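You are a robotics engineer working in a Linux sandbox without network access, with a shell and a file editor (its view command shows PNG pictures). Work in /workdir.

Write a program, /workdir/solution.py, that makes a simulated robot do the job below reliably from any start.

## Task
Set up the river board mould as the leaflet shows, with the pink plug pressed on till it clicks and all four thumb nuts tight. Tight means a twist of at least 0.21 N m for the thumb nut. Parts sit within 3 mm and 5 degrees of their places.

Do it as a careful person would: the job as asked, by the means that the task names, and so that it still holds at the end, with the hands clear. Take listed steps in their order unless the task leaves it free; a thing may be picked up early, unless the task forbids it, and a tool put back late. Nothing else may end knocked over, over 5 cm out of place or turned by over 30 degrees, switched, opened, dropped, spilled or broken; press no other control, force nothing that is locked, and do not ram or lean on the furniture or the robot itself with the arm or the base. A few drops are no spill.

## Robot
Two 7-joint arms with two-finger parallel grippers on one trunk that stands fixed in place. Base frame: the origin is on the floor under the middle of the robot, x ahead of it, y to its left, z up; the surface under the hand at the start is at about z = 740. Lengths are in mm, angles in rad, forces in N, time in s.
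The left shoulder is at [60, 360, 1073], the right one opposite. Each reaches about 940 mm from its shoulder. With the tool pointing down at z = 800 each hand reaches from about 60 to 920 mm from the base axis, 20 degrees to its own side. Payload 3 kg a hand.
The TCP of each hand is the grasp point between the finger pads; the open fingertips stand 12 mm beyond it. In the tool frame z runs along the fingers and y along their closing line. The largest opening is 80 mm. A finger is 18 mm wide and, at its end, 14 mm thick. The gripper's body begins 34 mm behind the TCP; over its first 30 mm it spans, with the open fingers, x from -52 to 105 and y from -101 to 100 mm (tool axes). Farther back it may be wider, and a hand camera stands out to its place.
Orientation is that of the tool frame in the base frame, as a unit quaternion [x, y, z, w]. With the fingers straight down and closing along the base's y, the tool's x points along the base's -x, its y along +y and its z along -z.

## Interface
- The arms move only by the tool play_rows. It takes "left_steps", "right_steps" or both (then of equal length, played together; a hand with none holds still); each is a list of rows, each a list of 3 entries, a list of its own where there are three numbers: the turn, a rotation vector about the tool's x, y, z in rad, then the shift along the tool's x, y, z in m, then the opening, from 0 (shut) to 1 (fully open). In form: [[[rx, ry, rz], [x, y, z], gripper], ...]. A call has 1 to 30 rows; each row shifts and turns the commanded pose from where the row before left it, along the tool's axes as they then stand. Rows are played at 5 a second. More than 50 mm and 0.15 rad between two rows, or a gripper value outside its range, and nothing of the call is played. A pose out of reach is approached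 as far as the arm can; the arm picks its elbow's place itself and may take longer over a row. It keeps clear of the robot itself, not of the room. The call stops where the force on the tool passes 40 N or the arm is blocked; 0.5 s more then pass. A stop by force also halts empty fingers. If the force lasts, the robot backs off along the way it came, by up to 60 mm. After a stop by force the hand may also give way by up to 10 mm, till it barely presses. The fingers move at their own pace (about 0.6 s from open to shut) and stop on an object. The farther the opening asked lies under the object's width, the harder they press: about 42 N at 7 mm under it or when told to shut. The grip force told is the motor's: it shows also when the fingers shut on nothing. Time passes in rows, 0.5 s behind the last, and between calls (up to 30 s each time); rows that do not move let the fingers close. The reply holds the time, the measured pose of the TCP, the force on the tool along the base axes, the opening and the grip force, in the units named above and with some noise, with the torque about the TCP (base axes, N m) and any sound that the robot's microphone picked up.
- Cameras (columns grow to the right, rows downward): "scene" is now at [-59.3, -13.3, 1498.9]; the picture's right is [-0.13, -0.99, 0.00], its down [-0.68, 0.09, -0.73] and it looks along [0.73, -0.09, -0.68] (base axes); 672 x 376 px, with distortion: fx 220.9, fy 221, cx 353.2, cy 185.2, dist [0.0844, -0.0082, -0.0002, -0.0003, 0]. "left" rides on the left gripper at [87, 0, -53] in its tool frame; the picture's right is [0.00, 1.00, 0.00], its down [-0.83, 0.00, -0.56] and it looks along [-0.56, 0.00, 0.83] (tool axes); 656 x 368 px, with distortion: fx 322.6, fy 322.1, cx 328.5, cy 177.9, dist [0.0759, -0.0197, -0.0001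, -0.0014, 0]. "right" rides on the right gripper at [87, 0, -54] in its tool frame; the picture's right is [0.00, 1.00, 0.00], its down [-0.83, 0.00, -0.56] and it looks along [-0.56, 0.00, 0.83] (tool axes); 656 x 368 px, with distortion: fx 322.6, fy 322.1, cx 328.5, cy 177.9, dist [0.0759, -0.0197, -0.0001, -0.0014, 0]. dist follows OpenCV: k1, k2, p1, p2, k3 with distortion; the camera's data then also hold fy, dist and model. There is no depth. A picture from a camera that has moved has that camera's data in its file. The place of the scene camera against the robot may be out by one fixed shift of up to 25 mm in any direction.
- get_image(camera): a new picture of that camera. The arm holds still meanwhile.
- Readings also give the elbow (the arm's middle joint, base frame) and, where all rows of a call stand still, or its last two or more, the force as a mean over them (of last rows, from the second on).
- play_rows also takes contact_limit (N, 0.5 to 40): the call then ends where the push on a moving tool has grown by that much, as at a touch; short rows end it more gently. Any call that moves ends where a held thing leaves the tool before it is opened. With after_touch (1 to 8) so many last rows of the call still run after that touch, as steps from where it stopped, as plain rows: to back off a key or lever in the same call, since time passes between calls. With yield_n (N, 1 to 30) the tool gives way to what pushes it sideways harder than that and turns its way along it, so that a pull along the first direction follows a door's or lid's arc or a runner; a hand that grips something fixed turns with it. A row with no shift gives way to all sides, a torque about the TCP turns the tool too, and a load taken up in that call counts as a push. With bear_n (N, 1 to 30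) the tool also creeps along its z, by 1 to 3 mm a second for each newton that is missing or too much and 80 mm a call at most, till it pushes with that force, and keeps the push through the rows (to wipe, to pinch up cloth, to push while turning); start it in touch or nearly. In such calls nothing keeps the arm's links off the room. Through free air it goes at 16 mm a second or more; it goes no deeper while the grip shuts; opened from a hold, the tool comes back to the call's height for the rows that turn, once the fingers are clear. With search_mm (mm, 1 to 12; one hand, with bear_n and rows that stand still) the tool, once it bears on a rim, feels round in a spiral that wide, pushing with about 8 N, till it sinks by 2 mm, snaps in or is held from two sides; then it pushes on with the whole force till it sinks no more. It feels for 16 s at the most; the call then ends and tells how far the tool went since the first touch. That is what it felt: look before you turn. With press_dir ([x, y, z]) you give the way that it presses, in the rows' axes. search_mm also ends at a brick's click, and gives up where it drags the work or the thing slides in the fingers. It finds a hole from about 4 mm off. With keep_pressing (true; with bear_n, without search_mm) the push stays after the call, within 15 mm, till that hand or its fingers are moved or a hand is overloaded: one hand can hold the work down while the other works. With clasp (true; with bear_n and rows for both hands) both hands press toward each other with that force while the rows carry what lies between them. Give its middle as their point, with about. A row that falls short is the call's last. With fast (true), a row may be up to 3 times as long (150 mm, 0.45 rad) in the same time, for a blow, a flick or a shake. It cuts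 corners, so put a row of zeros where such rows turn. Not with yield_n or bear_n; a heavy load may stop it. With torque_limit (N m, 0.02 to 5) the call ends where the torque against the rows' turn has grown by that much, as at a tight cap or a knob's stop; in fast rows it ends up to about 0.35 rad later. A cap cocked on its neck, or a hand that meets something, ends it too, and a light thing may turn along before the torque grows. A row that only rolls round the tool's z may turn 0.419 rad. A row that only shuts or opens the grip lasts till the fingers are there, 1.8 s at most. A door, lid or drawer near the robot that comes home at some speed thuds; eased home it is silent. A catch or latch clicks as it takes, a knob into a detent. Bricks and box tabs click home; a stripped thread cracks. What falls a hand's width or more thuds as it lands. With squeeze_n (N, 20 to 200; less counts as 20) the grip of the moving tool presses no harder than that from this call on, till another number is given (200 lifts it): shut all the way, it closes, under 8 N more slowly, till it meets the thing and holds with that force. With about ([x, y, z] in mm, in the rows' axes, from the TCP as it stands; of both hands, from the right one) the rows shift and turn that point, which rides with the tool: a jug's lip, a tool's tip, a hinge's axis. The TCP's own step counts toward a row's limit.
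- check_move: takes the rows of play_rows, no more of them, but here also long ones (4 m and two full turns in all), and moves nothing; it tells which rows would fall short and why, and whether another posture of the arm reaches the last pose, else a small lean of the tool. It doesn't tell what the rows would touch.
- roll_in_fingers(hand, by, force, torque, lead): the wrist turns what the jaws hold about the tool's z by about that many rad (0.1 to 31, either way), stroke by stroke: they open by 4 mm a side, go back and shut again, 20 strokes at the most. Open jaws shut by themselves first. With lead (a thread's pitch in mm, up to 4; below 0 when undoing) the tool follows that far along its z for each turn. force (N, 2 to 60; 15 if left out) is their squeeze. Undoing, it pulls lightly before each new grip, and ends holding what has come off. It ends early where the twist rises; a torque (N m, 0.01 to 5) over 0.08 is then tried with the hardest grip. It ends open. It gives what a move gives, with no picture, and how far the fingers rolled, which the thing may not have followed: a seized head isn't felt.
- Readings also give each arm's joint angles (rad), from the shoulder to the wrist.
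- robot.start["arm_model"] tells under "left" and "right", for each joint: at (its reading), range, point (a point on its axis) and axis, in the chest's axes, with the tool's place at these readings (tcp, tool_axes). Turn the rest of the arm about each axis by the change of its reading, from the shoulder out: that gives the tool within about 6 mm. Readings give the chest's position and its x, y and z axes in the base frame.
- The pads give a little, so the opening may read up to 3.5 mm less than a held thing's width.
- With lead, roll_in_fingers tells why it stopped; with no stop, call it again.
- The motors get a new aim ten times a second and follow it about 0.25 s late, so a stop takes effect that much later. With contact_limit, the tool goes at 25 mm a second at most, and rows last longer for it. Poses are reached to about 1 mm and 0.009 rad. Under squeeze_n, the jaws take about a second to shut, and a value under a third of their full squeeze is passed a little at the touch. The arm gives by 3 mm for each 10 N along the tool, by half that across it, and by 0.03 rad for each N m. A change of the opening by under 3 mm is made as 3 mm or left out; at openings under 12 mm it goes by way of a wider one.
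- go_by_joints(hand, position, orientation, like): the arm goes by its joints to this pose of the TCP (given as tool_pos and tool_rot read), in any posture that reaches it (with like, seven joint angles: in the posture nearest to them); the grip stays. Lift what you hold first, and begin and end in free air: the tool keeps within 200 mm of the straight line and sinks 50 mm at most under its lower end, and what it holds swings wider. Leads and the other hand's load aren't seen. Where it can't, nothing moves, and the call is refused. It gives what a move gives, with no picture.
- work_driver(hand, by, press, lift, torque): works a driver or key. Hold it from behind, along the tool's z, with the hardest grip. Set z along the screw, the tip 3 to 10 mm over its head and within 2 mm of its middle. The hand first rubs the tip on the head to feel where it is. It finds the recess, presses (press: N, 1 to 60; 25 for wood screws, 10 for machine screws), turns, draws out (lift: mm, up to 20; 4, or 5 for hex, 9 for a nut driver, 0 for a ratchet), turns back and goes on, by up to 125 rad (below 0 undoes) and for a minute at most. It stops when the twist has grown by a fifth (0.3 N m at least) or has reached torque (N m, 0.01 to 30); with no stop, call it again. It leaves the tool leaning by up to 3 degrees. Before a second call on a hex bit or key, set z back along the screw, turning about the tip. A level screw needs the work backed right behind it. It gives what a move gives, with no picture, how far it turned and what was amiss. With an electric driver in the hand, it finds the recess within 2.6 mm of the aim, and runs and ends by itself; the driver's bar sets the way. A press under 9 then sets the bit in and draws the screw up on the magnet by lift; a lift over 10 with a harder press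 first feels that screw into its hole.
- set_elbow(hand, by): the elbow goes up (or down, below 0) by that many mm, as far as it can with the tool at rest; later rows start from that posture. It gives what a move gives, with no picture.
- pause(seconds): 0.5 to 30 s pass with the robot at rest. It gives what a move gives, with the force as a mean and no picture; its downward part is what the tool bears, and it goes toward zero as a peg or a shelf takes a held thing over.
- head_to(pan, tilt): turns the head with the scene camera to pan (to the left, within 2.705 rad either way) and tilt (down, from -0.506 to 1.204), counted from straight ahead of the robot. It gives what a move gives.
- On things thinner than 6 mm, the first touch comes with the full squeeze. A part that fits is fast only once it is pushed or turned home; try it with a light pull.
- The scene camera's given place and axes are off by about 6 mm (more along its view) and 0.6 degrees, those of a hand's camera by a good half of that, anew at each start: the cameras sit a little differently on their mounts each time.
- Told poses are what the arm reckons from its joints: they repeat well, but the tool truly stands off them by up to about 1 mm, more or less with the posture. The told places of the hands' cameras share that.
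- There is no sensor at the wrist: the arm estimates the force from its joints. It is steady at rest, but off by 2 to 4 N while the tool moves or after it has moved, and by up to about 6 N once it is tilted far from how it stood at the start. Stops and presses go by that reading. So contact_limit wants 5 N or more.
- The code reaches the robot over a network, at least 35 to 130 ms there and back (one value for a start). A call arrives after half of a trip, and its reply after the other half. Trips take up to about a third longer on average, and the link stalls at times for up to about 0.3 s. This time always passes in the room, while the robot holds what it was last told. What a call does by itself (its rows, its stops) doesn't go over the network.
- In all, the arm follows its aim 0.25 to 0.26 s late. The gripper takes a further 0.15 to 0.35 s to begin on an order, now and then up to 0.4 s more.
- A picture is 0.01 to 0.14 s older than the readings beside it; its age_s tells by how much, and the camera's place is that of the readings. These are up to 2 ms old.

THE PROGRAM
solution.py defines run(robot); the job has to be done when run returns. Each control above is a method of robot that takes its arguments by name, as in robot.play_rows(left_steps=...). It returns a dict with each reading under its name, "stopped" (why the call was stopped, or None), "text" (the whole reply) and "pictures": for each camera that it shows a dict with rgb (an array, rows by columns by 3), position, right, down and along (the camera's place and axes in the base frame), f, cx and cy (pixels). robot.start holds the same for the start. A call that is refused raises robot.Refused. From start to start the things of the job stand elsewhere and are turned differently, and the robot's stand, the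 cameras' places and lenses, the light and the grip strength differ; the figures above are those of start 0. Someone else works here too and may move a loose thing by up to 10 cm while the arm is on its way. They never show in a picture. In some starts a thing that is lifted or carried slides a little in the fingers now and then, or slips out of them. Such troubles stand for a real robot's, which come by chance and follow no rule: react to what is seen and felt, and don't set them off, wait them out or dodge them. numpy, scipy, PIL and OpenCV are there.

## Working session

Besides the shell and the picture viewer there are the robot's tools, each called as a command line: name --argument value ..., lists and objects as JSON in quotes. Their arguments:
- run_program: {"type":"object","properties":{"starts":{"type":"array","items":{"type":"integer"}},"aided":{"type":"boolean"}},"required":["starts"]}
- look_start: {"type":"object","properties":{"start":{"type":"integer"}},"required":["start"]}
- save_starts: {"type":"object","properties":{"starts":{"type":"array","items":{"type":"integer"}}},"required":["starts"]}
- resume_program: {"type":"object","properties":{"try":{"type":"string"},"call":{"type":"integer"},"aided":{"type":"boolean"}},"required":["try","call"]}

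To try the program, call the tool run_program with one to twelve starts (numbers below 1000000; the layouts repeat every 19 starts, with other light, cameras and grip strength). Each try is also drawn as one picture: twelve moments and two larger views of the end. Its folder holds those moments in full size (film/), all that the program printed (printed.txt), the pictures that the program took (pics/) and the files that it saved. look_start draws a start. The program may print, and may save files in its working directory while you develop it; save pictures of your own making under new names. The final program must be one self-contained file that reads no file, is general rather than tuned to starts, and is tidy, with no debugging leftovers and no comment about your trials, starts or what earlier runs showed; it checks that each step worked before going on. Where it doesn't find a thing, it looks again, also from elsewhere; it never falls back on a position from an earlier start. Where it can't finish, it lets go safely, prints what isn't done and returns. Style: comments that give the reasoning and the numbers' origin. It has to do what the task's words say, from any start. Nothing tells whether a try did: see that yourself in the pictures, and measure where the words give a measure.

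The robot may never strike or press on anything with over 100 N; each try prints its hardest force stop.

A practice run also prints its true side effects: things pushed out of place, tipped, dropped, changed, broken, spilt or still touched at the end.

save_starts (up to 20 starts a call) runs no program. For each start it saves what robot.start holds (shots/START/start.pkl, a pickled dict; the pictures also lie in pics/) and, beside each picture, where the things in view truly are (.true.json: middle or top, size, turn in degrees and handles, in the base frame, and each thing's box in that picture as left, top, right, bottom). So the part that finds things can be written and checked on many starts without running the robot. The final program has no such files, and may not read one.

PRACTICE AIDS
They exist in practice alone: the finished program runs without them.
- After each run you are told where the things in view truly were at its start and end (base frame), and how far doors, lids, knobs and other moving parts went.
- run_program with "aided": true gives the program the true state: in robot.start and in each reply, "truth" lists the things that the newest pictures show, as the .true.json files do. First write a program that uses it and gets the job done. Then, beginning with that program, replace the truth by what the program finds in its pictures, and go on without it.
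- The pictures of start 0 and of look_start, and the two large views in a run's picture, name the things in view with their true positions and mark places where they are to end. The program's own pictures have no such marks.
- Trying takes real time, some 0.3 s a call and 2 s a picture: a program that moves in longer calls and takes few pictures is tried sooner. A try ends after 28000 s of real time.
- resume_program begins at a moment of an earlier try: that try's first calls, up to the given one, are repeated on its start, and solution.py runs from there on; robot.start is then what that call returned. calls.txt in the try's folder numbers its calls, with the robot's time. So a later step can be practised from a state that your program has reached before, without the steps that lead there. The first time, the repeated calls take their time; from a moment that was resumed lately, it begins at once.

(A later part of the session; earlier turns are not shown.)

```bash
cd /workdir; cat src/30_vision* src/35_search*
```

```text
# ---------------------------------------------------------------- seeing
# Things are measured by fitting their models to the edges in the hand cameras' pictures.

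class View:
    """A picture with the pose at which it was taken: the tool's, or else the head camera's."""

    def __init__(self, arm, picture):
        self.arm = arm
        if arm:
            self.tool, self.fingers = arm.tool, finger_shape(round(arm.gap), 1.0)
        else:
            axes = [picture[axis] for axis in ("right", "down", "along")]
            self.tool = pose(np.transpose(axes), picture["position"])
        self.focal = np.array([picture["f"], picture["fy"]])
        self.centre = np.array([picture["cx"], picture["cy"]])
        self.lens = picture["dist"]
        self.image = cv2.GaussianBlur(picture["rgb"].astype(np.float32), (0, 0), 0.7)
        self.size = np.array(self.image.shape[1::-1])
        self.nudge = np.eye(4)              # this posture's own error, where it is known

    @property
    def camera(self):
        return self.tool @ self.nudge @ self.arm.mount if self.arm else self.tool

    def project(self, points):
        """Pixels of points in the base frame; far off the picture for those it cannot show."""
        local = carry(inverse(self.camera), points)
        depth = np.maximum(local[..., 2], 1.0)
        x, y = np.clip(local[..., 0] / depth, -1.5, 1.5), np.clip(local[..., 1] / depth, -1.5, 1.5)
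        k1, k2, p1, p2, k3 = self.lens
        r2 = x * x + y * y
        gain = 1 + r2 * (k1 + r2 * (k2 + r2 * k3))
        bent = np.stack([x * gain + 2 * p1 * x * y + p2 * (r2 + 2 * x * x),
                         y * gain + 2 * p2 * x * y + p1 * (r2 + 2 * y * y)], axis=-1)
        return bent * self.focal + self.centre

    def contains(self, pixels, border=5):
        return np.all((pixels > border) & (pixels < self.size - border), axis=-1)

    def sample(self, pixels, image=None):
        pixels = pixels.astype(np.float32)
        return cv2.remap(self.image if image is None else image, pixels[..., 0], pixels[..., 1],
                         cv2.INTER_LINEAR, borderMode=cv2.BORDER_REPLICATE)

    def shows(self, points, thing, others):
        """Which points on a thing are not hidden by itself, the fingers or other things."""
        eye = self.camera[:3, 3]
        into = inverse(thing.pose)
        shown = ~thing.shape.hides(carry(into, eye), carry(into, points), -0.4)
        # An edge close beside another thing's outline is as good as hidden, but one that only
        # touches that thing is not: so the others are grown and the points drawn toward the eye.
        drawn = points + 3 * unit(eye - points)
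        for shape, frame in [(self.fingers, self.tool)] + [
                (other.shape, other.pose) for other in others if other is not thing]:
            into = inverse(frame)
            shown &= ~shape.hides(carry(into, eye), carry(into, drawn), 0.6)
        return shown


class Profiles:
    """The picture's edge strength across each visible edge sample of a thing."""

    STEP = 0.5                              # px between the values of a profile
    FAINT = 7.0                             # grey levels a px; the grain stays under that

    def __init__(self, view, thing, others, reach):
        eye = view.camera[:3, 3]
        edges = thing.shape.seen_from(carry(inverse(thing.pose), eye))
        edges = edges[view.contains(view.project(carry(thing.pose, edges[:, 0])))]
        points, vectors = carry(thing.pose, edges[:, 0]), edges[:, 1:6] @ thing.pose[:3, :3].T
        pixels = view.project(points)
        tangent = unit(view.project(points + 0.1 * vectors[:, 0]) - pixels)
        normal = tangent[:, ::-1] * [1, -1]
        keep = view.shows(points, thing, others)
        for face in (1, 2):                 # the two edges of a face seen edge on run together
            width = abs(dot(view.project(points + vectors[:, face + 2]) - pixels, normal))
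            keep &= (width > 3) | (width < 0.7) | (dot(vectors[:, face], eye - points) < 0)
        edges, points, pixels, tangent, normal = (
            values[keep] for values in (edges, points, pixels, tangent, normal))
        self.view, self.count, self.points, self.local = view, len(points), points, edges[:, 0]
        # px across the edge for a mm of shift along each base axis, and for a twist of the thing
        self.rate = np.stack([dot(view.project(points + 0.05 * axis) - pixels, normal) / 0.05
                              for axis in np.eye(3)], axis=-1)
        self.jacobian = self.twist_rate(thing.pose)
        # The models are good to a tenth of a millimetre, which counts close to the camera.
        self.slack = np.hypot(edges[:, 6, 0], 0.1) * norm(self.rate, axis=1)
        half = int(reach / self.STEP) + 2
        self.offsets = np.arange(-half, half + 1) * self.STEP
        self.strength = np.zeros((self.count, len(self.offsets)), np.float32)
        if self.count:
            line = pixels[:, None] + normal[:, None] * self.offsets[:, None]
            colours = sum(view.sample(line + k * tangent[:, None]) for k in (-1, 0, 1)) / 3
            self.strength[:, 1:-1] = norm(colours[:, 2:] - colours[:, :-2], axis=2)

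    def twist_rate(self, frame):
        """px across each edge for a twist of the thing in the axes of a frame."""
        rate = self.rate @ frame[:3, :3]
        return np.c_[rate, np.cross(carry(inverse(frame), self.points), rate)]

    def peaks(self):
        """From 0 to 1 at each peak of the strength: a strong edge counts little more than a fair one."""
        strength = self.strength
        top = (strength >= np.roll(strength, 1, 1)) & (strength >= np.roll(strength, -1, 1))
        return top * strength ** 2 / (strength ** 2 + (1.5 * self.FAINT) ** 2)

    def nearest(self, width):
        """The offset in px of the best edge near each sample, and its weight in a fit."""
        merit = self.peaks() * np.sqrt(self.strength) * np.exp(-0.5 * (self.offsets / width) ** 2)
        rows, best = np.arange(self.count), merit[:, 2:-2].argmax(axis=1) + 2
        before, peak, after = (self.strength[rows, best + k] for k in (-1, 0, 1))
        bend = np.minimum(before - 2 * peak + after, -1e-3)
        offset = self.offsets[best] + self.STEP * np.clip(0.5 * (before - after) / bend, -1, 1)
        variance = 0.3 ** 2 + self.slack ** 2 + (0.6 * self.FAINT / (peak + 0.1)) ** 2
        weight = (merit[rows, best] > 0) / variance / (1 + (offset / width) ** 2 / variance) ** 2
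        self.found = (peak > 0.7 * self.FAINT) & (abs(offset) < 1.2 + self.slack)
        return offset, weight / 4           # neighbouring samples share their errors


def best_twist(jacobian, peaks, spread):
    """The twist, within the spread, that lays the most edge samples on their profiles' peaks."""
    every = 1 + len(peaks) // 600
    jacobian, peaks = jacobian[::every] * spread / Profiles.STEP, peaks[::every].astype(np.float32)
    rows, middle = np.arange(len(peaks)), peaks.shape[1] // 2
    # Samples of a kind that is rare (the ends of a long part) count for more than the many others.
    share = dot(jacobian @ inverse(jacobian.T @ jacobian + np.eye(6)), jacobian)
    weight = np.sqrt(share) / np.sqrt(share).sum()

    def scores(trials, blur):
        kernel = np.exp(-0.5 * (np.arange(-12, 13) * Profiles.STEP / blur) ** 2)
        spreaded = np.max([np.roll(peaks, k - 12, 1) * v for k, v in enumerate(kernel)], axis=0)
        columns = np.clip(np.rint(trials @ jacobian.T).astype(int) + middle, 0, 2 * middle)
        return spreaded[rows, columns] @ weight - 0.004 * dot(trials, trials)

    random = np.random.default_rng(0)
    trials = np.vstack([np.zeros(6), random.normal(size=(2500, 6)) * 1.2])
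    for blur, keep in ((2.0, 60), (1.4, 30), (1.0, 15), (0.8, 1)):
        best = trials[np.argsort(-scores(trials, blur))[:keep]]
        scatter = inverse(jacobian.T @ jacobian / len(rows) / (3 * blur) ** 2 + 3 * np.eye(6))
        trials = np.vstack([best, best[random.integers(keep, size=1200)]
                            + random.multivariate_normal(np.zeros(6), scatter, 1200)])
    return best[0] * spread


def adjust(twists, spreads, terms):
    """One least-squares step for some twists, each expected to lie within its spread.

    A term holds the numbers of the twists that it depends on, the px across some edges for these
    twists, and the edges' offsets and weights. Gives the new twists and their doubts.
    """
    scale = spreads.ravel()
    matrix, vector = np.eye(scale.size), -twists.ravel() / scale
    for numbers, jacobian, offset, weight in terms:
        index = np.add.outer(6 * np.array(numbers), np.arange(6)).ravel()
        jacobian = jacobian * scale[index]
        matrix[np.ix_(index, index)] += jacobian.T * weight @ jacobian
        vector[index] += jacobian.T @ (weight * offset)
    covariance = inverse(matrix)
    return (twists + spreads * (covariance @ vector).reshape(-1, 6),
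            spreads * np.sqrt(np.diag(covariance)).reshape(-1, 6))


class Fit:
    """The motion that lays the edges of a group of things on those in some views.

    The spread says how far off the group may be: shifts and turns along the axes of the frame
    (the first thing's, if none is given). The other things have a little play against the first.
    The support is the share of the models' edges that the pictures then show.
    """

    PLAY = 0.3

    def __init__(self, group, views, others, spread, frame=None):
        frame = group[0].pose if frame is None else frame
        others = [other for other in others if other not in group]
        spreads = np.array([spread] + [
            np.array([1, 1, 0.5, 1e-3, 1e-3, 2 / thing.kind.size[0] if thing.kind.period else 1e-6])
            * self.PLAY * (1e-3 if thing is group[0] else 1) for thing in group])
        twists, doubts = np.zeros_like(spreads), spreads
        self.support, self.count, self.views = 0.0, 0, 0

        def place():
            self.twist, self.doubt = twists[0], doubts[0]
            self.motion = frame @ from_twist(self.twist) @ inverse(frame)
            self.poses = [self.motion @ thing.pose @ from_twist(own)
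                          for thing, own in zip(group, twists[1:])]
            self.pose = self.poses[0]

        def measure(reach):
            place()
            trial = [Thing(thing.kind, where) for thing, where in zip(group, self.poses)]
            profiles = [(number, Profiles(view, thing, trial + others, reach))
                        for view in views for number, thing in enumerate(trial, 1)]
            return [(number, p, p.twist_rate(self.motion @ frame))
                    for number, p in profiles if p.count]

        seen = measure(1)
        if seen:
            jacobian = np.vstack([rate for _, _, rate in seen])
            wander = norm(jacobian * spread, axis=1).max()
            peaks = np.vstack([p.peaks() for _, p, _ in measure(min(3 * wander + 6, 60))])
            twists[0] = best_twist(jacobian, peaks, spreads[0])
        for width in (2.0, 1.5, 1.2, 1.0):
            seen = measure(3)
            if not seen:
                break
            twists, doubts = adjust(twists, spreads, [
                ((0, number), np.c_[rate, p.jacobian], *p.nearest(width)) for number, p, rate in seen])
            found = np.hstack([p.found for _, p, _ in seen])
            sharp = np.hstack([1 / (1 + 2 * p.slack) for _, p, _ in seen])
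            self.support, self.count = found @ sharp / sharp.sum(), len(found)
            self.views = len({p.view for _, p, _ in seen if p.count > 15})
        place()


def lying(kind, mm, degrees, height=0.6):
    """The spread of a thing that lies flat."""
    return [mm, mm, height, 0.05 * DEG, 0.05 * DEG, degrees * DEG if kind.period else 1e-6]


def plain(fit, kind):
    """Whether a thing is plainly there. A long part fits half its edges even when it has been
    moved along itself; a small shiny one may lose half of them to the glare."""
    return fit.support > (0.7 if kind.period else 0.4)


def calibrate(views, things, widths):
    """Finds how the cameras sit on the hands, together with the poses of things that lie flat.

    From differently turned views the things agree only if the mounts are right. Each view may be
    off by the arm's own error in that posture; the things share one error in height.
    """
    arms = list(dict.fromkeys(view.arm for view in views))
    blocks = arms + views + things + ["height"]
    spreads = np.array([[4, 4, 4, DEG, DEG, DEG]] * len(arms)
                       + [[0.4, 0.4, 0.4, 0.08 * DEG, 0.08 * DEG, 0.08 * DEG]] * len(views)
                       + [[10, 10, 0.1, 1e-4, 1e-4, 5 * DEG]] * len(things)
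                       + [[1e-3, 1e-3, 10, 1e-5, 1e-5, 1e-5]])
    twists = np.zeros((len(blocks), 6))
    twists[:len(arms + views)] = ([to_twist(inverse(MOUNT) @ arm.mount) for arm in arms]
                                  + [to_twist(view.nudge) for view in views])
    first = [thing.pose for thing in things]
    for width in widths:
        terms = []
        for view, thing in itertools.product(views, things):
            guess = thing.pose
            if width > 3:                   # far off as yet: let this view find the thing by itself
                thing.pose = Fit([thing], [view], things, [5, 5, 4, 1e-3, 1e-3, DEG]).pose
            p = Profiles(view, thing, things, 3)
            if p.count:
                offset, weight = p.nearest(min(width, 2))
                offset += dot(p.rate, p.points - carry(guess, p.local))
                terms.append(([blocks.index(block) for block in (view.arm, view, thing, "height")],
                              np.c_[-p.twist_rate(view.camera), -p.twist_rate(view.tool),
                                    p.jacobian, p.twist_rate(np.eye(4))], offset, weight))
            thing.pose = guess
        twists, _ = adjust(twists, spreads, terms)
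        for arm in arms:
            arm.mount = MOUNT @ from_twist(twists[blocks.index(arm)])
        for view in views:
            view.nudge = from_twist(twists[blocks.index(view)])
        for thing, frame in zip(things, first):
            thing.pose = shift(0, 0, twists[-1, 2]) @ frame @ from_twist(twists[blocks.index(thing)])
# ---------------------------------------------------------------- finding
# The pictures are laid onto the level plane of a part's top. Only what truly lies in that plane
# falls on the same spot in all of them, and there the top's outline and hue are looked for.

SEARCH = (330, 620)                         # how far from the base parts are looked for, along x, y


def plan_view(views, plane, xs, ys, hue):
    """For each cell of a plane: its edge's doubled angle as a vector, and how near its hue is."""
    points = carry(plane, np.stack([*np.meshgrid(xs, ys), np.zeros((len(ys), len(xs)))], axis=-1))
    total, seen = np.zeros((len(ys), len(xs), 3), np.float32), 0
    for view in views:
        pixels = view.project(points)
        colours = np.log(view.sample(pixels) + 5)
        dy, dx = np.gradient(colours, axis=(0, 1))
        edge = np.dstack([dot(dx, dx) - dot(dy, dy), 2 * dot(dx, dy)])
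        edge /= norm(edge, axis=2, keepdims=True) + 0.07 ** 2     # a step of 7 % counts half
        miss = (colours[..., ::2] - colours[..., 1:2] - hue) / (0.12 + 0.25 * np.abs(hue))
        weight = (view.contains(pixels) * norm(points - view.camera[:3, 3], axis=2) ** -4)[..., None]
        total += weight * np.dstack([edge, np.exp(-0.5 * dot(miss, miss))])
        seen += weight
    return total / (seen + 1e-20)


def candidates(kind, views, ground, half_size, cell, count):
    """The likeliest poses of a part that lies on a level ground, with their scores up to 1."""
    edges = kind.shape.edges
    edges = edges[(abs(edges[:, 1, 2]) < 0.1) & (edges[:, 2, 2] > -0.5)]
    top = np.median(edges[:, 0, 2])
    edges = edges[abs(edges[:, 0, 2] - top) < 1]
    radius = norm(edges[:, 0, :2], axis=1).max()
    reach = int(radius / cell) + 2
    xs, ys = (cell * np.arange(-half // cell - reach, half // cell + reach) for half in half_size)
    plan = plan_view(views, ground @ shift(0, 0, top), xs, ys, kind.hue).astype(np.float32)
    xs, ys = xs[reach:-reach], ys[reach:-reach]
    yaws = np.arange(0, kind.period or 1e-6, 2 * cell / radius)
    best, best_yaw = np.zeros((2, len(ys), len(xs)), np.float32)
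    for yaw in yaws:
        points, out = (carry(turn(0, 0, yaw), v) for v in (edges[:, 0], np.cross(edges[:, 1], UP)))
        template = np.zeros((2 * reach + 1, 2 * reach + 1, 3), np.float32)
        for channel, where, value in ((0, points, out[:, 0] ** 2 - out[:, 1] ** 2),
                                      (1, points, 2 * out[:, 0] * out[:, 1]),
                                      (2, points - 1.5 * cell * out, 1)):
            column, row = np.rint(where[:, :2].T / cell).astype(int) + reach
            np.add.at(template[..., channel], (row, column), value / len(edges) / 2)
        score = cv2.matchTemplate(plan, template, cv2.TM_CCORR)
        best_yaw[score > best] = yaw
        best = np.maximum(best, score)
    rows, columns = np.nonzero((best > 0) & (best == cv2.dilate(best, np.ones((7, 7)))))
    found = [(best[i, j], ground @ level(xs[j], ys[i], 0, best_yaw[i, j]))
             for i, j in zip(rows, columns)]
    return sorted(found, key=lambda candidate: -candidate[0])[:count]


def find(kind, count, views, mat, known):
    """Up to so many parts of a kind on the mat, beside the things that are known.

    Bars and washers may lie on sticks. A part counts only if its whole model fits two views or
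    more. Score and support add up to 1.6 or more for true parts, and to 1.4 at most for others.
    """
    def free(thing, others):
        return all(other.distance(kind.shape, thing.pose) > -1.5
                   and (other.kind is not kind or norm((other.pose - thing.pose)[:2, 3]) > 8)
                   for other in others)

    fits = []
    for height in (STICK.size[2], 0) if kind in (BAR, WASHER) else (0,):
        for score, frame in candidates(kind, views, mat @ shift(0, 0, height), SEARCH, 2, count + 14):
            if score > 0.45 and free(Thing(kind, frame), known):
                for flip in (0, np.pi) if kind.period > np.pi else (0,):
                    fit = Fit([Thing(kind, frame @ turn(0, 0, flip))], views, known,
                              lying(kind, 1.5, 1, 1.5))
                    fits.append((score + fit.support * (fit.views > 1), Thing(kind, fit.pose)))
    found = []
    for merit, thing in sorted(fits, key=lambda fit: -fit[0]):
        if merit > 1.5 and len(found) < count and free(thing, known + found):
            found.append(thing)
    return found
```

```bash
cd /workdir; cat src/40_arm* src/50_plan*
```

```text
# ---------------------------------------------------------------- the arms

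DOWN = pose(np.diag([-1.0, 1.0, -1.0]))     # fingers down, closing along y
FULL_OPENING = 80.0
ROW_MM, ROW_RAD = 40.0, 0.13                # under the 50 mm and 0.15 rad that a row may have
LOADED_MM = 25.0                            # a row with a part in the hand
SETTLE_ROWS = 2                             # with a call's last 0.5 s, time to come to rest
STRETCH = 709.0                             # shoulder to wrist; the arm gives up at 715
# The hand camera as the robot's description gives it: right, down, along and place.
MOUNT = pose(Rotation.from_matrix([[0, -0.827, -0.562], [1, 0, 0], [0, -0.562, 0.827]])
             .as_matrix(), (86.6, 0, -53.3))


class Trouble(Exception):
    """A step that could not be done."""


def upright(position, yaw, tilt=0.0):
    """A tool pose; a tilt above 0 lifts the camera and makes it look more steeply down."""
    return level(*position, yaw) @ turn(0, tilt, 0) @ DOWN


class Arm:
    def __init__(self, robot, name):
        self.robot, self.name = robot, name
        self.side = 1 if name == "left" else -1
        model, chest = robot.start["arm_model"][name], robot.start["chest position"]
        self.shoulder = np.add(chest, model["point"][1])
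        wrist = np.array(model["tool_axes"]) @ np.subtract(model["point"][5], model["tcp"])
        self.wrist_out, self.wrist_back = norm(wrist[:2]), -wrist[2]
        # The last joint reads 0 with the camera toward the shoulder; the arms are mirrored.
        self.roll_range = sorted(self.side * np.array(model["range"][6]))
        self.mount = MOUNT
        self.snapped = False                # whether the microphone has heard a push fit go home
        self.read(robot.start)
        self.load = None                    # the move whose thing it holds
        self.aim = self.tool                # rows count from the commanded pose, so track it
        self.opening = min(self.gap, FULL_OPENING)
        self.home = upright(self.shoulder + [380, 90 * self.side, -40], 0)
        self.first_joints = self.joints

    def read(self, reply):
        rotation = Rotation.from_quat(reply[self.name + "_tool_rot"]).as_matrix()
        self.tool = pose(rotation, reply[self.name + "_tool_pos"])
        self.gap = reply[self.name + "_finger_gap"]
        self.force = np.array(reply[self.name + "_force"])
        self.joints = list(reply[self.name + "_joint angles"])
        self.snapped |= "snap" in reply["text"]
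        return reply

    # -- reach

    def posture(self, tools):
        """How far the wrist is from the shoulder, and the last joint's angle, at tool poses."""
        x, y, z = np.einsum("...ij,...i->j...", tools[..., :3, :3], self.shoulder - tools[..., :3, 3])
        middle = np.mean(self.roll_range)
        return (np.hypot(np.hypot(x, y) - self.wrist_out, z + self.wrist_back),
                middle + wrap(np.arctan2(y, x) - middle))

    def strain(self, tools):
        """0 for an easy pose, rising to 1 at the limits of reach; above 1 is out of reach."""
        stretch, roll = self.posture(tools)
        spare = np.minimum(roll - self.roll_range[0], self.roll_range[1] - roll)
        return np.max([0 * roll, 1 + (stretch - STRETCH) / 25, 1 + (5 - spare / DEG) / 15], axis=0)

    @property
    def drift(self):
        """The upper arm's twist: 0 with the elbow straight up. It grows over many moves, till the
        elbow sticks out sideways or a joint comes to its end."""
        return abs(self.joints[2])

    def heading(self, tool):
        """The tool's yaw, unwound the way that the last joint has to go, and its tilt."""
        toward = tool[:2, 3] - self.shoulder[:2]
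        natural = np.arctan2(toward[1], toward[0]) + self.posture(tool)[1]
        yaw = natural + wrap(yaw_of(tool @ DOWN) - natural)
        return np.r_[yaw, to_twist(turn(0, 0, -yaw) @ tool @ DOWN)[3:5]]

    def line(self, start, goal, step=ROW_MM):
        """Poses from start to goal, one for each row. A thing that is held level stays level."""
        a, b = (np.r_[frame[:3, 3], self.heading(frame)] for frame in (start, goal))
        count = int(np.ceil(max(norm((b - a)[:3]) / step, norm((b - a)[3:]) / ROW_RAD, 1e-6)))
        return [level(*p[:4]) @ turn(p[4], p[5], 0) @ DOWN
                for p in np.linspace(a, b, count + 1)[1:]]

    # -- moves

    def play(self, poses, **options):
        """Plays one row for each pose and tells why they were stopped, if they were."""
        for first in range(0, len(poses), 30):
            rows, start = [], self.aim
            for frame in poses[first:first + 30]:
                twist = to_twist(inverse(self.aim) @ frame)
                rows.append([twist[3:].tolist(), (twist[:3] / 1000).tolist(),
                             float(self.opening / FULL_OPENING)])
                self.aim = frame
            reply = self.read(self.robot.play_rows(**{self.name + "_steps": rows}, **options))
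            stopped = reply["stopped"]
            if stopped and "on the row's line" in stopped:
                way = unit(self.aim[:3, 3] - start[:3, 3])
                self.aim = shift(*way * dot(way, self.tool[:3, 3] - start[:3, 3])) @ start
            elif stopped or "bear_n" in options:
                self.aim = self.tool
            if stopped and "left the tool" in stopped:
                raise Trouble(f"the part slipped out of the {self.name} hand")
            if stopped:
                return stopped
        return None

    def glide(self, *goals, step=ROW_MM, settle=SETTLE_ROWS, **options):
        """Goes through the goals in straight lines and comes to rest at the last."""
        poses = [self.aim]
        for goal in goals:
            poses += self.line(poses[-1], goal, step)
        return self.play(poses[1:] + poses[-1:] * settle, **options)

    def move(self, *goals, exact=False):
        """A move through free air, corrected by the pose that the arm then tells.

        The joints stick and slip, so half a millimetre is as exact as it gets.
        """
        step = LOADED_MM if self.load else ROW_MM
        stopped = self.glide(*goals, step=step)
        for _ in range(4):
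            miss = to_twist(inverse(goals[-1]) @ self.tool)
            if stopped or (norm(miss[:2]) < (0.5 if exact else 2) and abs(miss[2]) < 2
                           and norm(miss[3:]) < (0.25 if exact else 0.6) * DEG):
                break
            self.aim = self.tool
            stopped = self.glide(goals[-1], step=step)
        if stopped or norm(self.tool[:3, 3] - goals[-1][:3, 3]) > 3.5:
            raise Trouble(f"the {self.name} hand did not get where it should: {stopped}")

    def centre(self, goal):
        """Takes out the sideways lag that the arm gathers on a long way down."""
        for _ in range(2):
            miss = (goal - self.tool)[:2, 3]
            if norm(miss) > 0.7:
                self.glide(shift(*miss, 0) @ self.aim)

    def go_home(self):
        """Goes out of the way, and there takes up the posture that it had at first."""
        if not np.allclose(self.aim, self.home, atol=3):
            self.move(self.home)
        if self.drift > 0.3:
            self.read(self.robot.go_by_joints(
                hand=self.name, position=self.home[:3, 3].tolist(), like=self.first_joints,
                orientation=Rotation.from_matrix(self.home[:3, :3]).as_quat().tolist()))
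            self.aim = self.tool

    def wiggle(self, depth):
        """Sinks along a small rosette, so that a part finds a gap that it just misses.

        A radius of 1.4 mm is a little more than the arm takes up before its joints move at all.
        """
        angles = np.arange(11) * 150 * DEG
        corners = np.r_[0, 1.4 * np.exp(1j * angles), 0]
        shares = np.linspace(0, 1, 25)[1:]
        path = np.interp(shares, np.linspace(0, 1, len(corners)), corners)
        poses = [shift(point.real, point.imag, -depth * share) @ self.aim
                 for point, share in zip(path, shares)]
        self.play(poses + poses[-1:] * SETTLE_ROWS)

    def grip(self, opening):
        self.opening = float(np.clip(opening, 0, FULL_OPENING))
        self.play([self.aim] * 3)

    def roll(self, by, **options):
        reply = self.read(self.robot.roll_in_fingers(hand=self.name, by=by, **options))
        self.aim, self.opening = self.tool, self.gap
        return reply

    def look_at(self, point, distance, yaw, tilt):
        """Looks at a point from a distance, or as near to that as the arm reaches with ease."""
        inward = unit((self.shoulder - point) * [1, 1, 0])
        for short, lean in itertools.product(range(0, 400, 30), (0, -10, 10, -20, 20)):
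            tool = upright((0, 0, 0), yaw, tilt + lean * DEG)
            tool[:3, 3] = point + short * inward - carry(tool @ self.mount, [0, 0, distance])
            if self.strain(tool) < 0.9:
                self.move(tool)
                break
        return self.look()

    def look(self):
        self.view = View(self, self.robot.get_image(camera=self.name)["pictures"][self.name])
        return self.view
# ---------------------------------------------------------------- choosing a grip

ROOM = 1.5                                  # the least room between the hand and anything
TAKING, LEAVING = 10.0, 6.0                 # the opening beyond a part's width
CARRY = 135.0                               # the TCP over the mat: a held wall clears the studs by 15
TILTS = np.arange(-25, 31, 5) * DEG


class Hold:
    """A way to hold a part from above, across its width.

    The hand may tilt about its closing line, which reaches farther; it grips less well then.
    """

    def __init__(self, kind, x, tip, tilt, yaw):
        def span(half):
            outline = kind.shape.edges[:, 0]
            return outline[abs(outline[:, 0] - x) < half, 1]

        self.width, contact = np.ptp(span(9)), (max(tip, 0) + kind.size[2]) / 2
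        centre = (x, (span(9).min() + span(9).max()) / 2, contact)
        self.tilt, self.lowest = tilt, tip - 9 * abs(np.sin(tilt))
        self.tool = upright(centre, yaw, tilt) @ shift(0, 0, (contact - tip) / np.cos(tilt) - TIP)
        # Where the fingertips reach under the part, it is let go that much over its place.
        self.drop = max(0.0, ROOM + 0.6 - self.lowest)
        # A slab swivels in the fingers where its wavy edge meets only the rim of a pad.
        slant = self.width - np.ptp(span(4))
        self.cost = abs(x) / 40 + abs(tilt) / (15 * DEG) + abs(tip - kind.tips[0]) / 6 + 3 * slant


@functools.lru_cache(maxsize=None)
def holds(kind):
    offsets = np.arange(-40, 41, 5) if kind.period else [0]
    yaws = (0, np.pi) if kind.period > np.pi else (0,)
    return [Hold(kind, *values) for values in itertools.product(offsets, kind.tips, TILTS, yaws)]


def has_room(tool, opening, things):
    hand = hand_shape(round(opening))
    nearest_first = sorted(things, key=lambda thing: norm(thing.pose[:3, 3] - tool[:3, 3]))
    return all(thing.distance(hand, tool) > ROOM for thing in nearest_first)


class Move:
    """One arm's way to take a thing from its origin to a goal; the grasp is the tool's pose on it."""

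    def __init__(self, cost, arm, hold, thing, take, leave):
        self.cost, self.arm, self.hold, self.thing = cost, arm, hold, thing
        self.grasp = inverse(thing.pose) @ take
        self.origin, self.goal = thing.pose, leave @ inverse(self.grasp)


def best_move(arms, thing, goal, others, mat, upright_only=False):
    """The easiest move of a thing to a goal, or None if no hand can make it."""
    kind, options = thing.kind, []
    usable = [hold for hold in holds(kind) if not (upright_only and hold.tilt)
              and (hold.lowest > 0 or thing.pose[2, 3] > mat + 4)]
    for arm in arms:
        ends = []
        for frame in (thing.pose, goal):
            tools = np.array([frame @ spin for spin in kind.turns]) @ np.array(
                [shift(0, 0, hold.drop * (frame is goal)) @ hold.tool
                 for hold in usable])[:, None]
            raised = tools.copy()
            raised[..., 2, 3] = mat + CARRY
            strain = np.maximum(arm.strain(tools), arm.strain(raised))
            costs = np.where(strain < 1, 1.5 * strain + 0.05 * abs(arm.posture(tools)[1]), np.inf)
            ends.append([[(cost[i], tool[i]) for i in np.argsort(cost) if cost[i] < np.inf]
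                         for cost, tool in zip(costs, tools)])
        options += [(hold.cost + takes[0][0] + leaves[0][0], arm, hold, takes, leaves)
                    for hold, takes, leaves in zip(usable, *ends) if takes and leaves]

    def first_free(poses, opening, itself):
        return next((tool for _, tool in poses if has_room(tool, opening, others + [itself])), None)

    for cost, arm, hold, takes, leaves in sorted(options, key=lambda option: option[0]):
        leave = first_free(leaves, hold.width + LEAVING, Thing(kind, goal))
        take = None if leave is None else first_free(takes, hold.width + TAKING, thing)
        if take is not None:
            return Move(cost, arm, hold, thing, take, leave)
    return None
```

```bash
cd /workdir; cat src/60_bench*; cat dev/log.py dev/x3.py dev/build.sh dev/dg.sh dev/off.py
```

```text
# ---------------------------------------------------------------- the bench

QUARTER = np.pi / 2
SLAB_EDGE = 55.4            # the leaflet draws it at 56; this leaves the walls room to go down
SLAB_TOP = PLATE + 20
GROOVE = 116.0
# The leaflet's steps: the part, its places in the mould's frame, the height at which it first
# meets the pin, stud, groove or walls that guide it, and the heights of sharp ledges on its way.
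Step = collections.namedtuple("Step", "kind places entry ledges", defaults=[()])
STEPS = [
    Step(PLUG, [level(*PIN, PLATE)], PLATE + 10),
    Step(WALNUT, [level(max(WALNUT_WIDTHS) / 2 - SLAB_EDGE, 0, PLATE, -QUARTER)], PLATE),
    Step(MAPLE, [level(SLAB_EDGE - max(MAPLE_WIDTHS) / 2, 0, PLATE, -QUARTER)], PLATE),
    Step(LONG_WALL, [level(-67, 0, PLATE, -QUARTER), level(67, 0, PLATE, QUARTER)], STUD_TOP,
         [WALL_TOP]),
    Step(END_WALL, [level(0, y, PLATE) for y in (GROOVE, -GROOVE)], WALL_TOP, [WALL_TOP, SLAB_TOP]),
    Step(BLOCK, [level(0, y, SLAB_TOP) for y in (55, -55)], WALL_TOP),
    Step(BAR, [level(0, y, WALL_TOP) for y in (55, -55)], STUD_TOP),
    Step(WASHER, [level(x, y, BAR_TOP) for x, y in STUDS], STUD_TOP),
    Step(NUT, [level(x, y, BAR_TOP + 3) for x, y in STUDS], STUD_TOP),
]
NEEDED = {step.kind: len(step.places) for step in STEPS}
LARGE, SMALL = (LONG_WALL, MAPLE, WALNUT, BAR, END_WALL, BLOCK), (PLUG, NUT, WASHER)
TABLE = 740.0               # about; the robot's description says so
# Each hand's looks over its side of the bench: how far out from the base's middle, from what
# distance, and the tool's inward yaw and tilt in degrees. They are turned widely against each
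# other so that they show every part from several sides and bring out the camera's mount.
LOOKS = [(300, 300, 0, 10), (330, 300, 90, 10), (170, 300, 170, 25), (70, 260, 100, -5),
         (60, 260, -50, 10)]
# From one round of looks to the next they are moved ahead, outward and turned by this much.
# None takes the hand far beyond the kit, since the bench stands in a corner of the room.
ELSEWHERE = [(40, 0, 0), (0, 20, -25), (60, -40, 20), (-50, -20, -10)]


class Bench:
    """What is known of the things on the bench, and the looks that find it out."""

    def __init__(self, robot):
        self.robot = robot
        self.arms = [Arm(robot, name) for name in ("right", "left")]
        self.mould = []     # the base, then the parts that are in their places
        self.loose = []     # the parts that still lie about
        self.fixed = []     # what else the hands have to keep off
        self.fences = None  # how far a hand may go ahead, left and right, in the mould's frame
        self.rounds = itertools.cycle(ELSEWHERE)

    @property
    def frame(self):
        return self.mould[0].pose

    @property
    def mat(self):
        return self.frame[2, 3]

    def around(self, thing=None):
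        return [other for other in self.mould + self.loose + self.fixed if other is not thing]

    def missing(self, kind):
        return NEEDED[kind] - sum(thing.kind is kind for thing in self.mould + self.loose)

    def make_way(self, arm=None):
        """Readies one arm for work, with the other out of its way."""
        for other in self.arms:
            if other is not arm or arm.drift > 0.7:
                other.go_home()

    def look_over(self, looks):
        ahead, aside, turned = next(self.rounds)
        views = []
        for arm in self.arms:
            self.make_way(arm)
            arm.opening = FULL_OPENING
            for out, distance, yaw, tilt in looks:
                point = carry(self.frame, [ahead, arm.side * (out + aside), 20])
                views.append(arm.look_at(point, distance, -arm.side * (yaw + turned) * DEG, tilt * DEG))
        return views

    def find_base(self):
        """The head camera shows the base to within 50 mm; a hand's then tells its height by its size."""
        pictures = self.robot.start["pictures"]
        for pan in (0.0, -0.6, 0.6, None):
            for _, rough in candidates(BASE, [View(None, pictures["scene"])],
                                       shift(600, 0, TABLE), (300, 600), 4, 1):
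                arm = self.arms[int(rough[1, 3] > 0)]
                self.make_way(arm)
                view = arm.look_at(rough[:3, 3] + [0, 0, 30], 400, 0, 10 * DEG)
                score, frame = max(
                    (found for z in range(-24, 41, 8) for found in
                     candidates(BASE, [view], shift(*rough[:2, 3], TABLE + z), (90, 90), 3, 1)),
                    key=lambda found: found[0])
                if score > 0.6:             # 0.72 for the base, under 0.5 for anything else
                    self.mould = [Thing(BASE, frame)]
                    return view
            if pan is not None:
                self.make_way()
                self.robot.head_to(pan=pan, tilt=0.75)
                pictures = self.robot.get_image(camera="scene")["pictures"]
        raise Trouble("the mould base is not to be seen")

    def survey(self):
        """The first look at everything, which also tells how the hand cameras sit."""
        views = [self.find_base()]
        base = self.mould[0]
        base.pose = base.pose @ turn(0, 0, wrap(yaw_of(base.pose), np.pi) - yaw_of(base.pose))
        views += self.look_over(LOOKS)
        calibrate(views, self.mould, (5, 4, 2, 1.5))
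        self.find_mould_anew(views)
        for kinds in (LARGE, SMALL):
            self.find_loose(kinds, views)
            calibrate(views, self.mould + self.loose, (2, 1.5, 1.2, 1))
        self.note_surroundings(views)

    def survey_again(self):
        """Keeps what still lies where it was, and looks for the rest."""
        views = self.look_over(LOOKS[:3])
        self.find_mould_anew(views)
        for thing in list(self.loose):
            fit = Fit([thing], views, self.around(), lying(thing.kind, 1.5, 1))
            thing.pose = fit.pose
            if not plain(fit, thing.kind):
                self.loose.remove(thing)
        self.find_loose(LARGE + SMALL, views)
        self.note_surroundings(views)

    def find_mould_anew(self, views):
        """Only the pin tells the base's ends apart, so both ways round are tried."""
        def fit_at(frame):
            group = [thing.moved(frame @ inverse(self.frame)) for thing in self.mould]
            return Fit(group, views, self.loose, lying(BASE, 2, 1))

        for search in (False, True):
            frames = ([frame for _, frame in candidates(BASE, views, self.frame, (130, 130), 2, 3)]
                      if search else [self.frame])
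            fit = max((fit_at(frame @ turn(0, 0, flip)) for frame in frames for flip in (0, np.pi)),
                      key=lambda fit: fit.support)
            if fit.support > 0.75:
                self.move_mould(level(*fit.pose[:2, 3], self.mat, yaw_of(fit.pose)) @ inverse(self.frame))
                return
        raise Trouble("the mould is not to be seen")

    def move_mould(self, motion):
        for thing in self.mould:
            thing.pose = motion @ thing.pose

    def find_loose(self, kinds, views):
        for kind in kinds:
            if self.missing(kind):
                self.loose += find(kind, self.missing(kind), views, self.frame, self.mould + self.loose)

    def note_surroundings(self, views):
        """The sticks under the washers, and fences round the kit.

        The leaflet leans behind it and a wall may be beside it, and the pictures do not tell how
        far off. A hand is half as wide as 200 mm; it has to turn to a part that lies farther out.
        """
        self.fixed = [thing for thing in self.fixed if thing.kind is STICK]
        for thing in self.loose:
            ground = shift(*thing.pose[:2, 3], self.mat)
            if (thing.kind is WASHER and thing.pose[2, 3] > self.mat + 4
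                    and all(norm(stick.pose[:3, 3] - ground[:3, 3]) > 15 for stick in self.fixed)):
                self.fixed += [Thing(STICK, frame) for _, frame in
                               candidates(STICK, views, ground, (6, 6), 1, 1)]
        points = np.vstack([carry(inverse(self.frame) @ thing.pose, thing.shape.skin)
                            for thing in self.mould + self.loose])
        reach = np.array([points[:, 0].max(), points[:, 1].max(), -points[:, 1].min()])
        self.fences = np.maximum(reach + [25, 45, 45],
                                 reach + [25, 100, 100] if self.fences is None else self.fences)
        for distance, yaw, lean in zip(self.fences, (0, QUARTER, -QUARTER), (15 * DEG, 0, 0)):
            self.fixed.append(Thing(FENCE, self.frame @ turn(0, 0, yaw) @ shift(distance, 0, 0)
                                    @ turn(0, lean, 0)))
# ---- development logging
import pickle, re, time, sys
LOG=open('log.txt','w'); REC={'views':[],'fits':[]}; STATE={'n':0}
np.set_printoptions(precision=2,suppress=True,linewidth=220)
D6=lambda T:to_twist(T)/[1,1,1,DEG,DEG,DEG]
def note(*a):
    print('#',*[D6(x) if isinstance(x,np.ndarray) and x.shape==(4,4) else (round(x,2) if isinstance(x,float) else x) for x in a],file=LOG,flush=True)
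class Logged:
    def __init__(s,r): s.r=r; s.start=r.start; s.Refused=r.Refused
    def __getattr__(s,name):
        f=getattr(s.r,name)
        def call(**k):
            STATE['n']+=1
            try: r=f(**k)
            except Exception as e:
                print(STATE['n'],name,'REFUSED',e,file=LOG,flush=True); raise
            STATE['last']=r
            if name=='roll_in_fingers' and not STATE.get('keys'): STATE['keys']=1; print('KEYS',list(r),file=LOG)
            if name=='get_image':
                print(STATE['n'],'image',k['camera'],file=LOG,flush=True); return r
            h='left' if 'left_steps' in k or k.get('hand')=='left' else 'right' if 'right_steps' in k or k.get('hand')=='right' else STATE.get('h','right')
            STATE['h']=h
            o={a:(len(b) if a.endswith('steps') else np.round(b,2).tolist() if isinstance(b,(list,float)) else b) for a,b in k.items()}
            extra=[l for l in r['text'].split('\n') if not re.match(r'(t|left_.*?|right_.*?|chest .*?|head .*?|truth):|.* joints allow|stopped in row',l) and l.strip()]
            print(STATE['n'],name[:4],str(o).replace("'",'').replace('_steps',''),'t',r.get('t'),np.array(r[h+'_tool_pos']),'F',np.array(r[h+'_force']),'J',np.round(r[h+'_joint angles'][:3],1),'REACH' if 'out of reach' in r['text'] else '','gap',r[h+'_finger_gap'],r[h+'_grip_force'],(r['stopped'] or '').replace('the force on the tool changed by as much as was asked; the commanded pose now lies on the row\'s line, as far along as the tool got','TOUCH'),' | '.join(extra)[:600] if (r['stopped'] or name!='play_rows' or len(k)>1 or 'sound' in r['text'] or 'hear' in r['text']) else '',file=LOG,flush=True)
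            return r
        return call
_vi=View.__init__
def _view(s,arm,p):
    _vi(s,arm,p); s.id=STATE['n']
    if not arm: return
    REC['views'].append(dict(id=s.id,arm=arm.name,tool=s.tool,gap=arm.gap,meta={k:v for k,v in p.items() if k!='rgb'},truth=STATE['last'].get('truth')))
View.__init__=_view
_fi=Fit.__init__
def _fit(s,group,views,others,spread,frame=None):
    t=time.time(); _fi(s,group,views,others,spread,frame)
    STATE.setdefault('sups',[]).append(s.support)
    if STATE.get('quiet'): return
    pk=lambda L:[(x.kind.name,x.pose) for x in L]
    REC['fits'].append(dict(group=pk(group),others=pk([o for o in others if o not in group]),views=[(v.id,v.arm.mount,v.nudge) for v in views],spread=spread,frame=frame,motion=s.motion,by=sys._getframe(1).f_code.co_name))
    k=np.array([1,1,1,DEG,DEG,DEG])
    print('  fit',len(REC['fits'])-1,sys._getframe(1).f_code.co_name,group[0].kind.name,len(group),'sup %.2f n %d'%(s.support,s.count),s.twist/k,'+-',s.doubt/k,'%.1fs'%(time.time()-t),file=LOG,flush=True)
Fit.__init__=_fit
def dump(): pickle.dump(REC,open('rec.pkl','wb'))
def wrapm(cls,name,before=None,after=None,quiet=False):
    f=getattr(cls,name)
    def g(s,*a,**k):
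        if before: before(s,*a,**k)
        q=STATE.get('quiet'); STATE['quiet']=q or quiet; t=time.time()
        try: r=f(s,*a,**k)
        except Trouble as e:
            if not getattr(e,'told',0): note('TROUBLE',name,e); e.told=1
            raise
        finally: STATE['quiet']=q
        STATE['dt']=time.time()-t
        if after: after(s,r,*a,**k)
        return r
    setattr(cls,name,g)
def off(arm,tool): return pose(tool[:3,:3]) @ inverse(tool) @ arm.tool @ inverse(pose(tool[:3,:3]))
def stock(s,r):
    note('stock %.0fs'%STATE['dt'],s.frame,{k.name:s.missing(k) for k in NEEDED if s.missing(k)},*[inverse(MOUNT)@a.mount for a in s.arms])
    note('  ',*[t.kind.name[:4]+str(np.rint(D6(inverse(s.frame)@t.pose)[[0,1,2,5]]).astype(int).tolist()).replace(' ','') for t in s.loose+s.fixed])
wrapm(Bench,'survey',after=stock,quiet=True); wrapm(Bench,'survey_again',after=stock,quiet=True)
wrapm(Job,'fit_part',before=lambda s,m,st,p:note('====',m.thing.kind.name,(inverse(s.frame)@m.thing.pose)[:2,3].round(),'->',p[:2,3],m.arm.name,m.hold.tool[:3,3],m.arm.heading(m.goal@m.grasp)/DEG,time.time()-T0))
wrapm(Job,'bring_nearer',before=lambda s,t,g:note('==== STAGE',t.kind.name),after=lambda s,r,t,g:note('staged',inverse(s.frame)@t.pose,STATE['dt']))
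wrapm(Job,'lower',after=lambda s,r,a,tool,rise,*b:note('lowered',r,'rise',rise,off(a,tool)))
def _w0(s,d): STATE['w']=s.tool
wrapm(Arm,'wiggle',before=_w0,after=lambda s,r,d:note('wiggle at',STATE['w'][2,3]-752,'moved',s.tool[:3,3]-STATE['w'][:3,3],'F',s.force))
wrapm(Job,'press_plug',after=lambda s,r,a,tool:note('pressed',off(a,tool)))
wrapm(Job,'see_in_hand',after=lambda s,r,m,v,*a:note('held',m.held@m.grasp,'sup %.2f %.2f'%tuple(STATE['sups'][-2:])))
wrapm(Job,'lies_at',after=lambda s,r,t,p,v:note('checked',r,t.kind.name,inverse(s.frame@p)@t.pose,'sup %.2f'%STATE['sups'][-1]))
wrapm(Job,'tighten',after=lambda s,r,m:note('tight',r,s.frame))
for n in('choose','let_go','take','set_down','inspect'): wrapm(Job,n)
_run=run; T0=time.time()
def run(robot):
    try: _run(Logged(robot))
    except Exception:
        import traceback; traceback.print_exc(file=LOG); raise
    finally: note('END',time.time()-T0); dump()
#!/bin/bash
# concatenates src/*.py (and an optional experiment file) into solution.py
cd /workdir
python3 - "$@" <<'P'
import glob,sys
parts=[open(f).read().strip('\n') for f in sorted(glob.glob('src/*.py'))+sys.argv[1:]]
open('solution.py','w').write('\n\n\n'.join(parts)+'\n')
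P
python3 -m py_compile solution.py && wc -l solution.py
(cd /tmp && python3 -c "import runpy; runpy.run_path('/workdir/solution.py')['run']" && echo imports ok); python3 -m pyflakes solution.py 2>/dev/null | head
#!/bin/bash
# short digest of runs: dev/dg.sh 017
for d in /workdir/runs/$1*; do f=$d/log.txt; echo "$(basename $d): go_by $(grep -c '^[0-9]* go_b' $f) reach $(grep -c REACH $f) maxJ3 $(grep -o 'J \[[^]]*\]' $f | tr -d 'J[]' | awk '{a=$3<0?-$3:$3; if(a>m)m=a} END{print m}') tight $(grep -c 'tight True' $f) $(grep -c 'heard.*thud' $f) thuds"
grep -n "^# \(TROUBLE\|lowered F\|checked F\|tight F\)\|REFUSED\|Error\|left the tool" $f | sed 's/  */ /g; s/F \[.*stopped in/../; s/; the commanded pose is now the measured one//' | cut -c1-140; done
# offline harness
import glob,json,pickle,time,sys
from PIL import Image
for f in sorted(glob.glob("/workdir/src/*.py")): exec(compile(open(f).read(),f,'exec'))
np.set_printoptions(precision=2,suppress=True,linewidth=200)
KIT=[(BASE,0,0,0,0),(PLUG,130,-70,0,0),(MAPLE,20,-249.3,0,0),(WALNUT,20,248.7,0,0)]
for s in(-1,1):
    KIT+=[(LONG_WALL,45,186*s,0,np.pi*(s>0)),(END_WALL,115,315*s,0,0),(BLOCK,-35,315*s,0,0),(BAR,90,370*s,8,0),(WASHER,55,428*s,8,0),(WASHER,120,428*s,8,0),(NUT,-38,372*s,0,0),(NUT,-15,431*s,0,0)]
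def mkarms(s):
    class R: start=pickle.load(open(f'/workdir/shots/{s%19}/start.pkl','rb'))
    return {h:Arm(R,h) for h in('left','right')}
def truebase(s):
    t=[t for t in json.load(open(f'/workdir/shots/{s%19}/pics/000_scene.true.json'))['things']+json.load(open(f'/workdir/shots/{s%19}/pics/000_right.true.json'))['things'] if t['name']=='mould base'][0]
    return level(*t['centre'][:2],752,(t['yaw']+90)*DEG)
def loadrun(d,s):
    arms=mkarms(s); views=[]
    for f in sorted(glob.glob(d+'/pics/*.json')):
        h=f[:-5].split('_')[-1]
        if h=='scene' or '/000_' in f: continue
        p=json.load(open(f)); p['rgb']=np.array(Image.open(f[:-4]+'png').convert('RGB'))
        a=arms[h]; a.tool=pose(Rotation.from_matrix(np.array([p['right'],p['down'],p['along']]).T).as_matrix(),p['position'])@inverse(MOUNT)
        views.append(View(a,p))
    return arms,views
def draw(v,things,sc=1.5,only=None):
    im=cv2.resize(np.clip(v.image,0,255).astype(np.uint8),None,fx=sc,fy=sc,interpolation=cv2.INTER_CUBIC)
    for t in (only or things):
        p=Profiles(v,t,things,3)
        if not p.count: continue
        p.nearest(1)
        for q,f in zip((v.project(p.points)+.5)*sc-.5,p.found): cv2.circle(im,tuple(np.rint(q*8).astype(int)),6,(0,255,0) if f else (255,0,0),-1,cv2.LINE_AA,3)
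    return im
def save(ims,cols,name='/workdir/dev/v.png'):
    h=max(i.shape[0] for i in ims);w=max(i.shape[1] for i in ims)
    W=np.zeros((h*((len(ims)+cols-1)//cols),w*cols,3),np.uint8)
    for k,i in enumerate(ims): W[k//cols*h:k//cols*h+i.shape[0],k%cols*w:k%cols*w+i.shape[1]]=i
    Image.fromarray(W).save(name)
D6=lambda T:to_twist(T)/[1,1,1,DEG,DEG,DEG]
```

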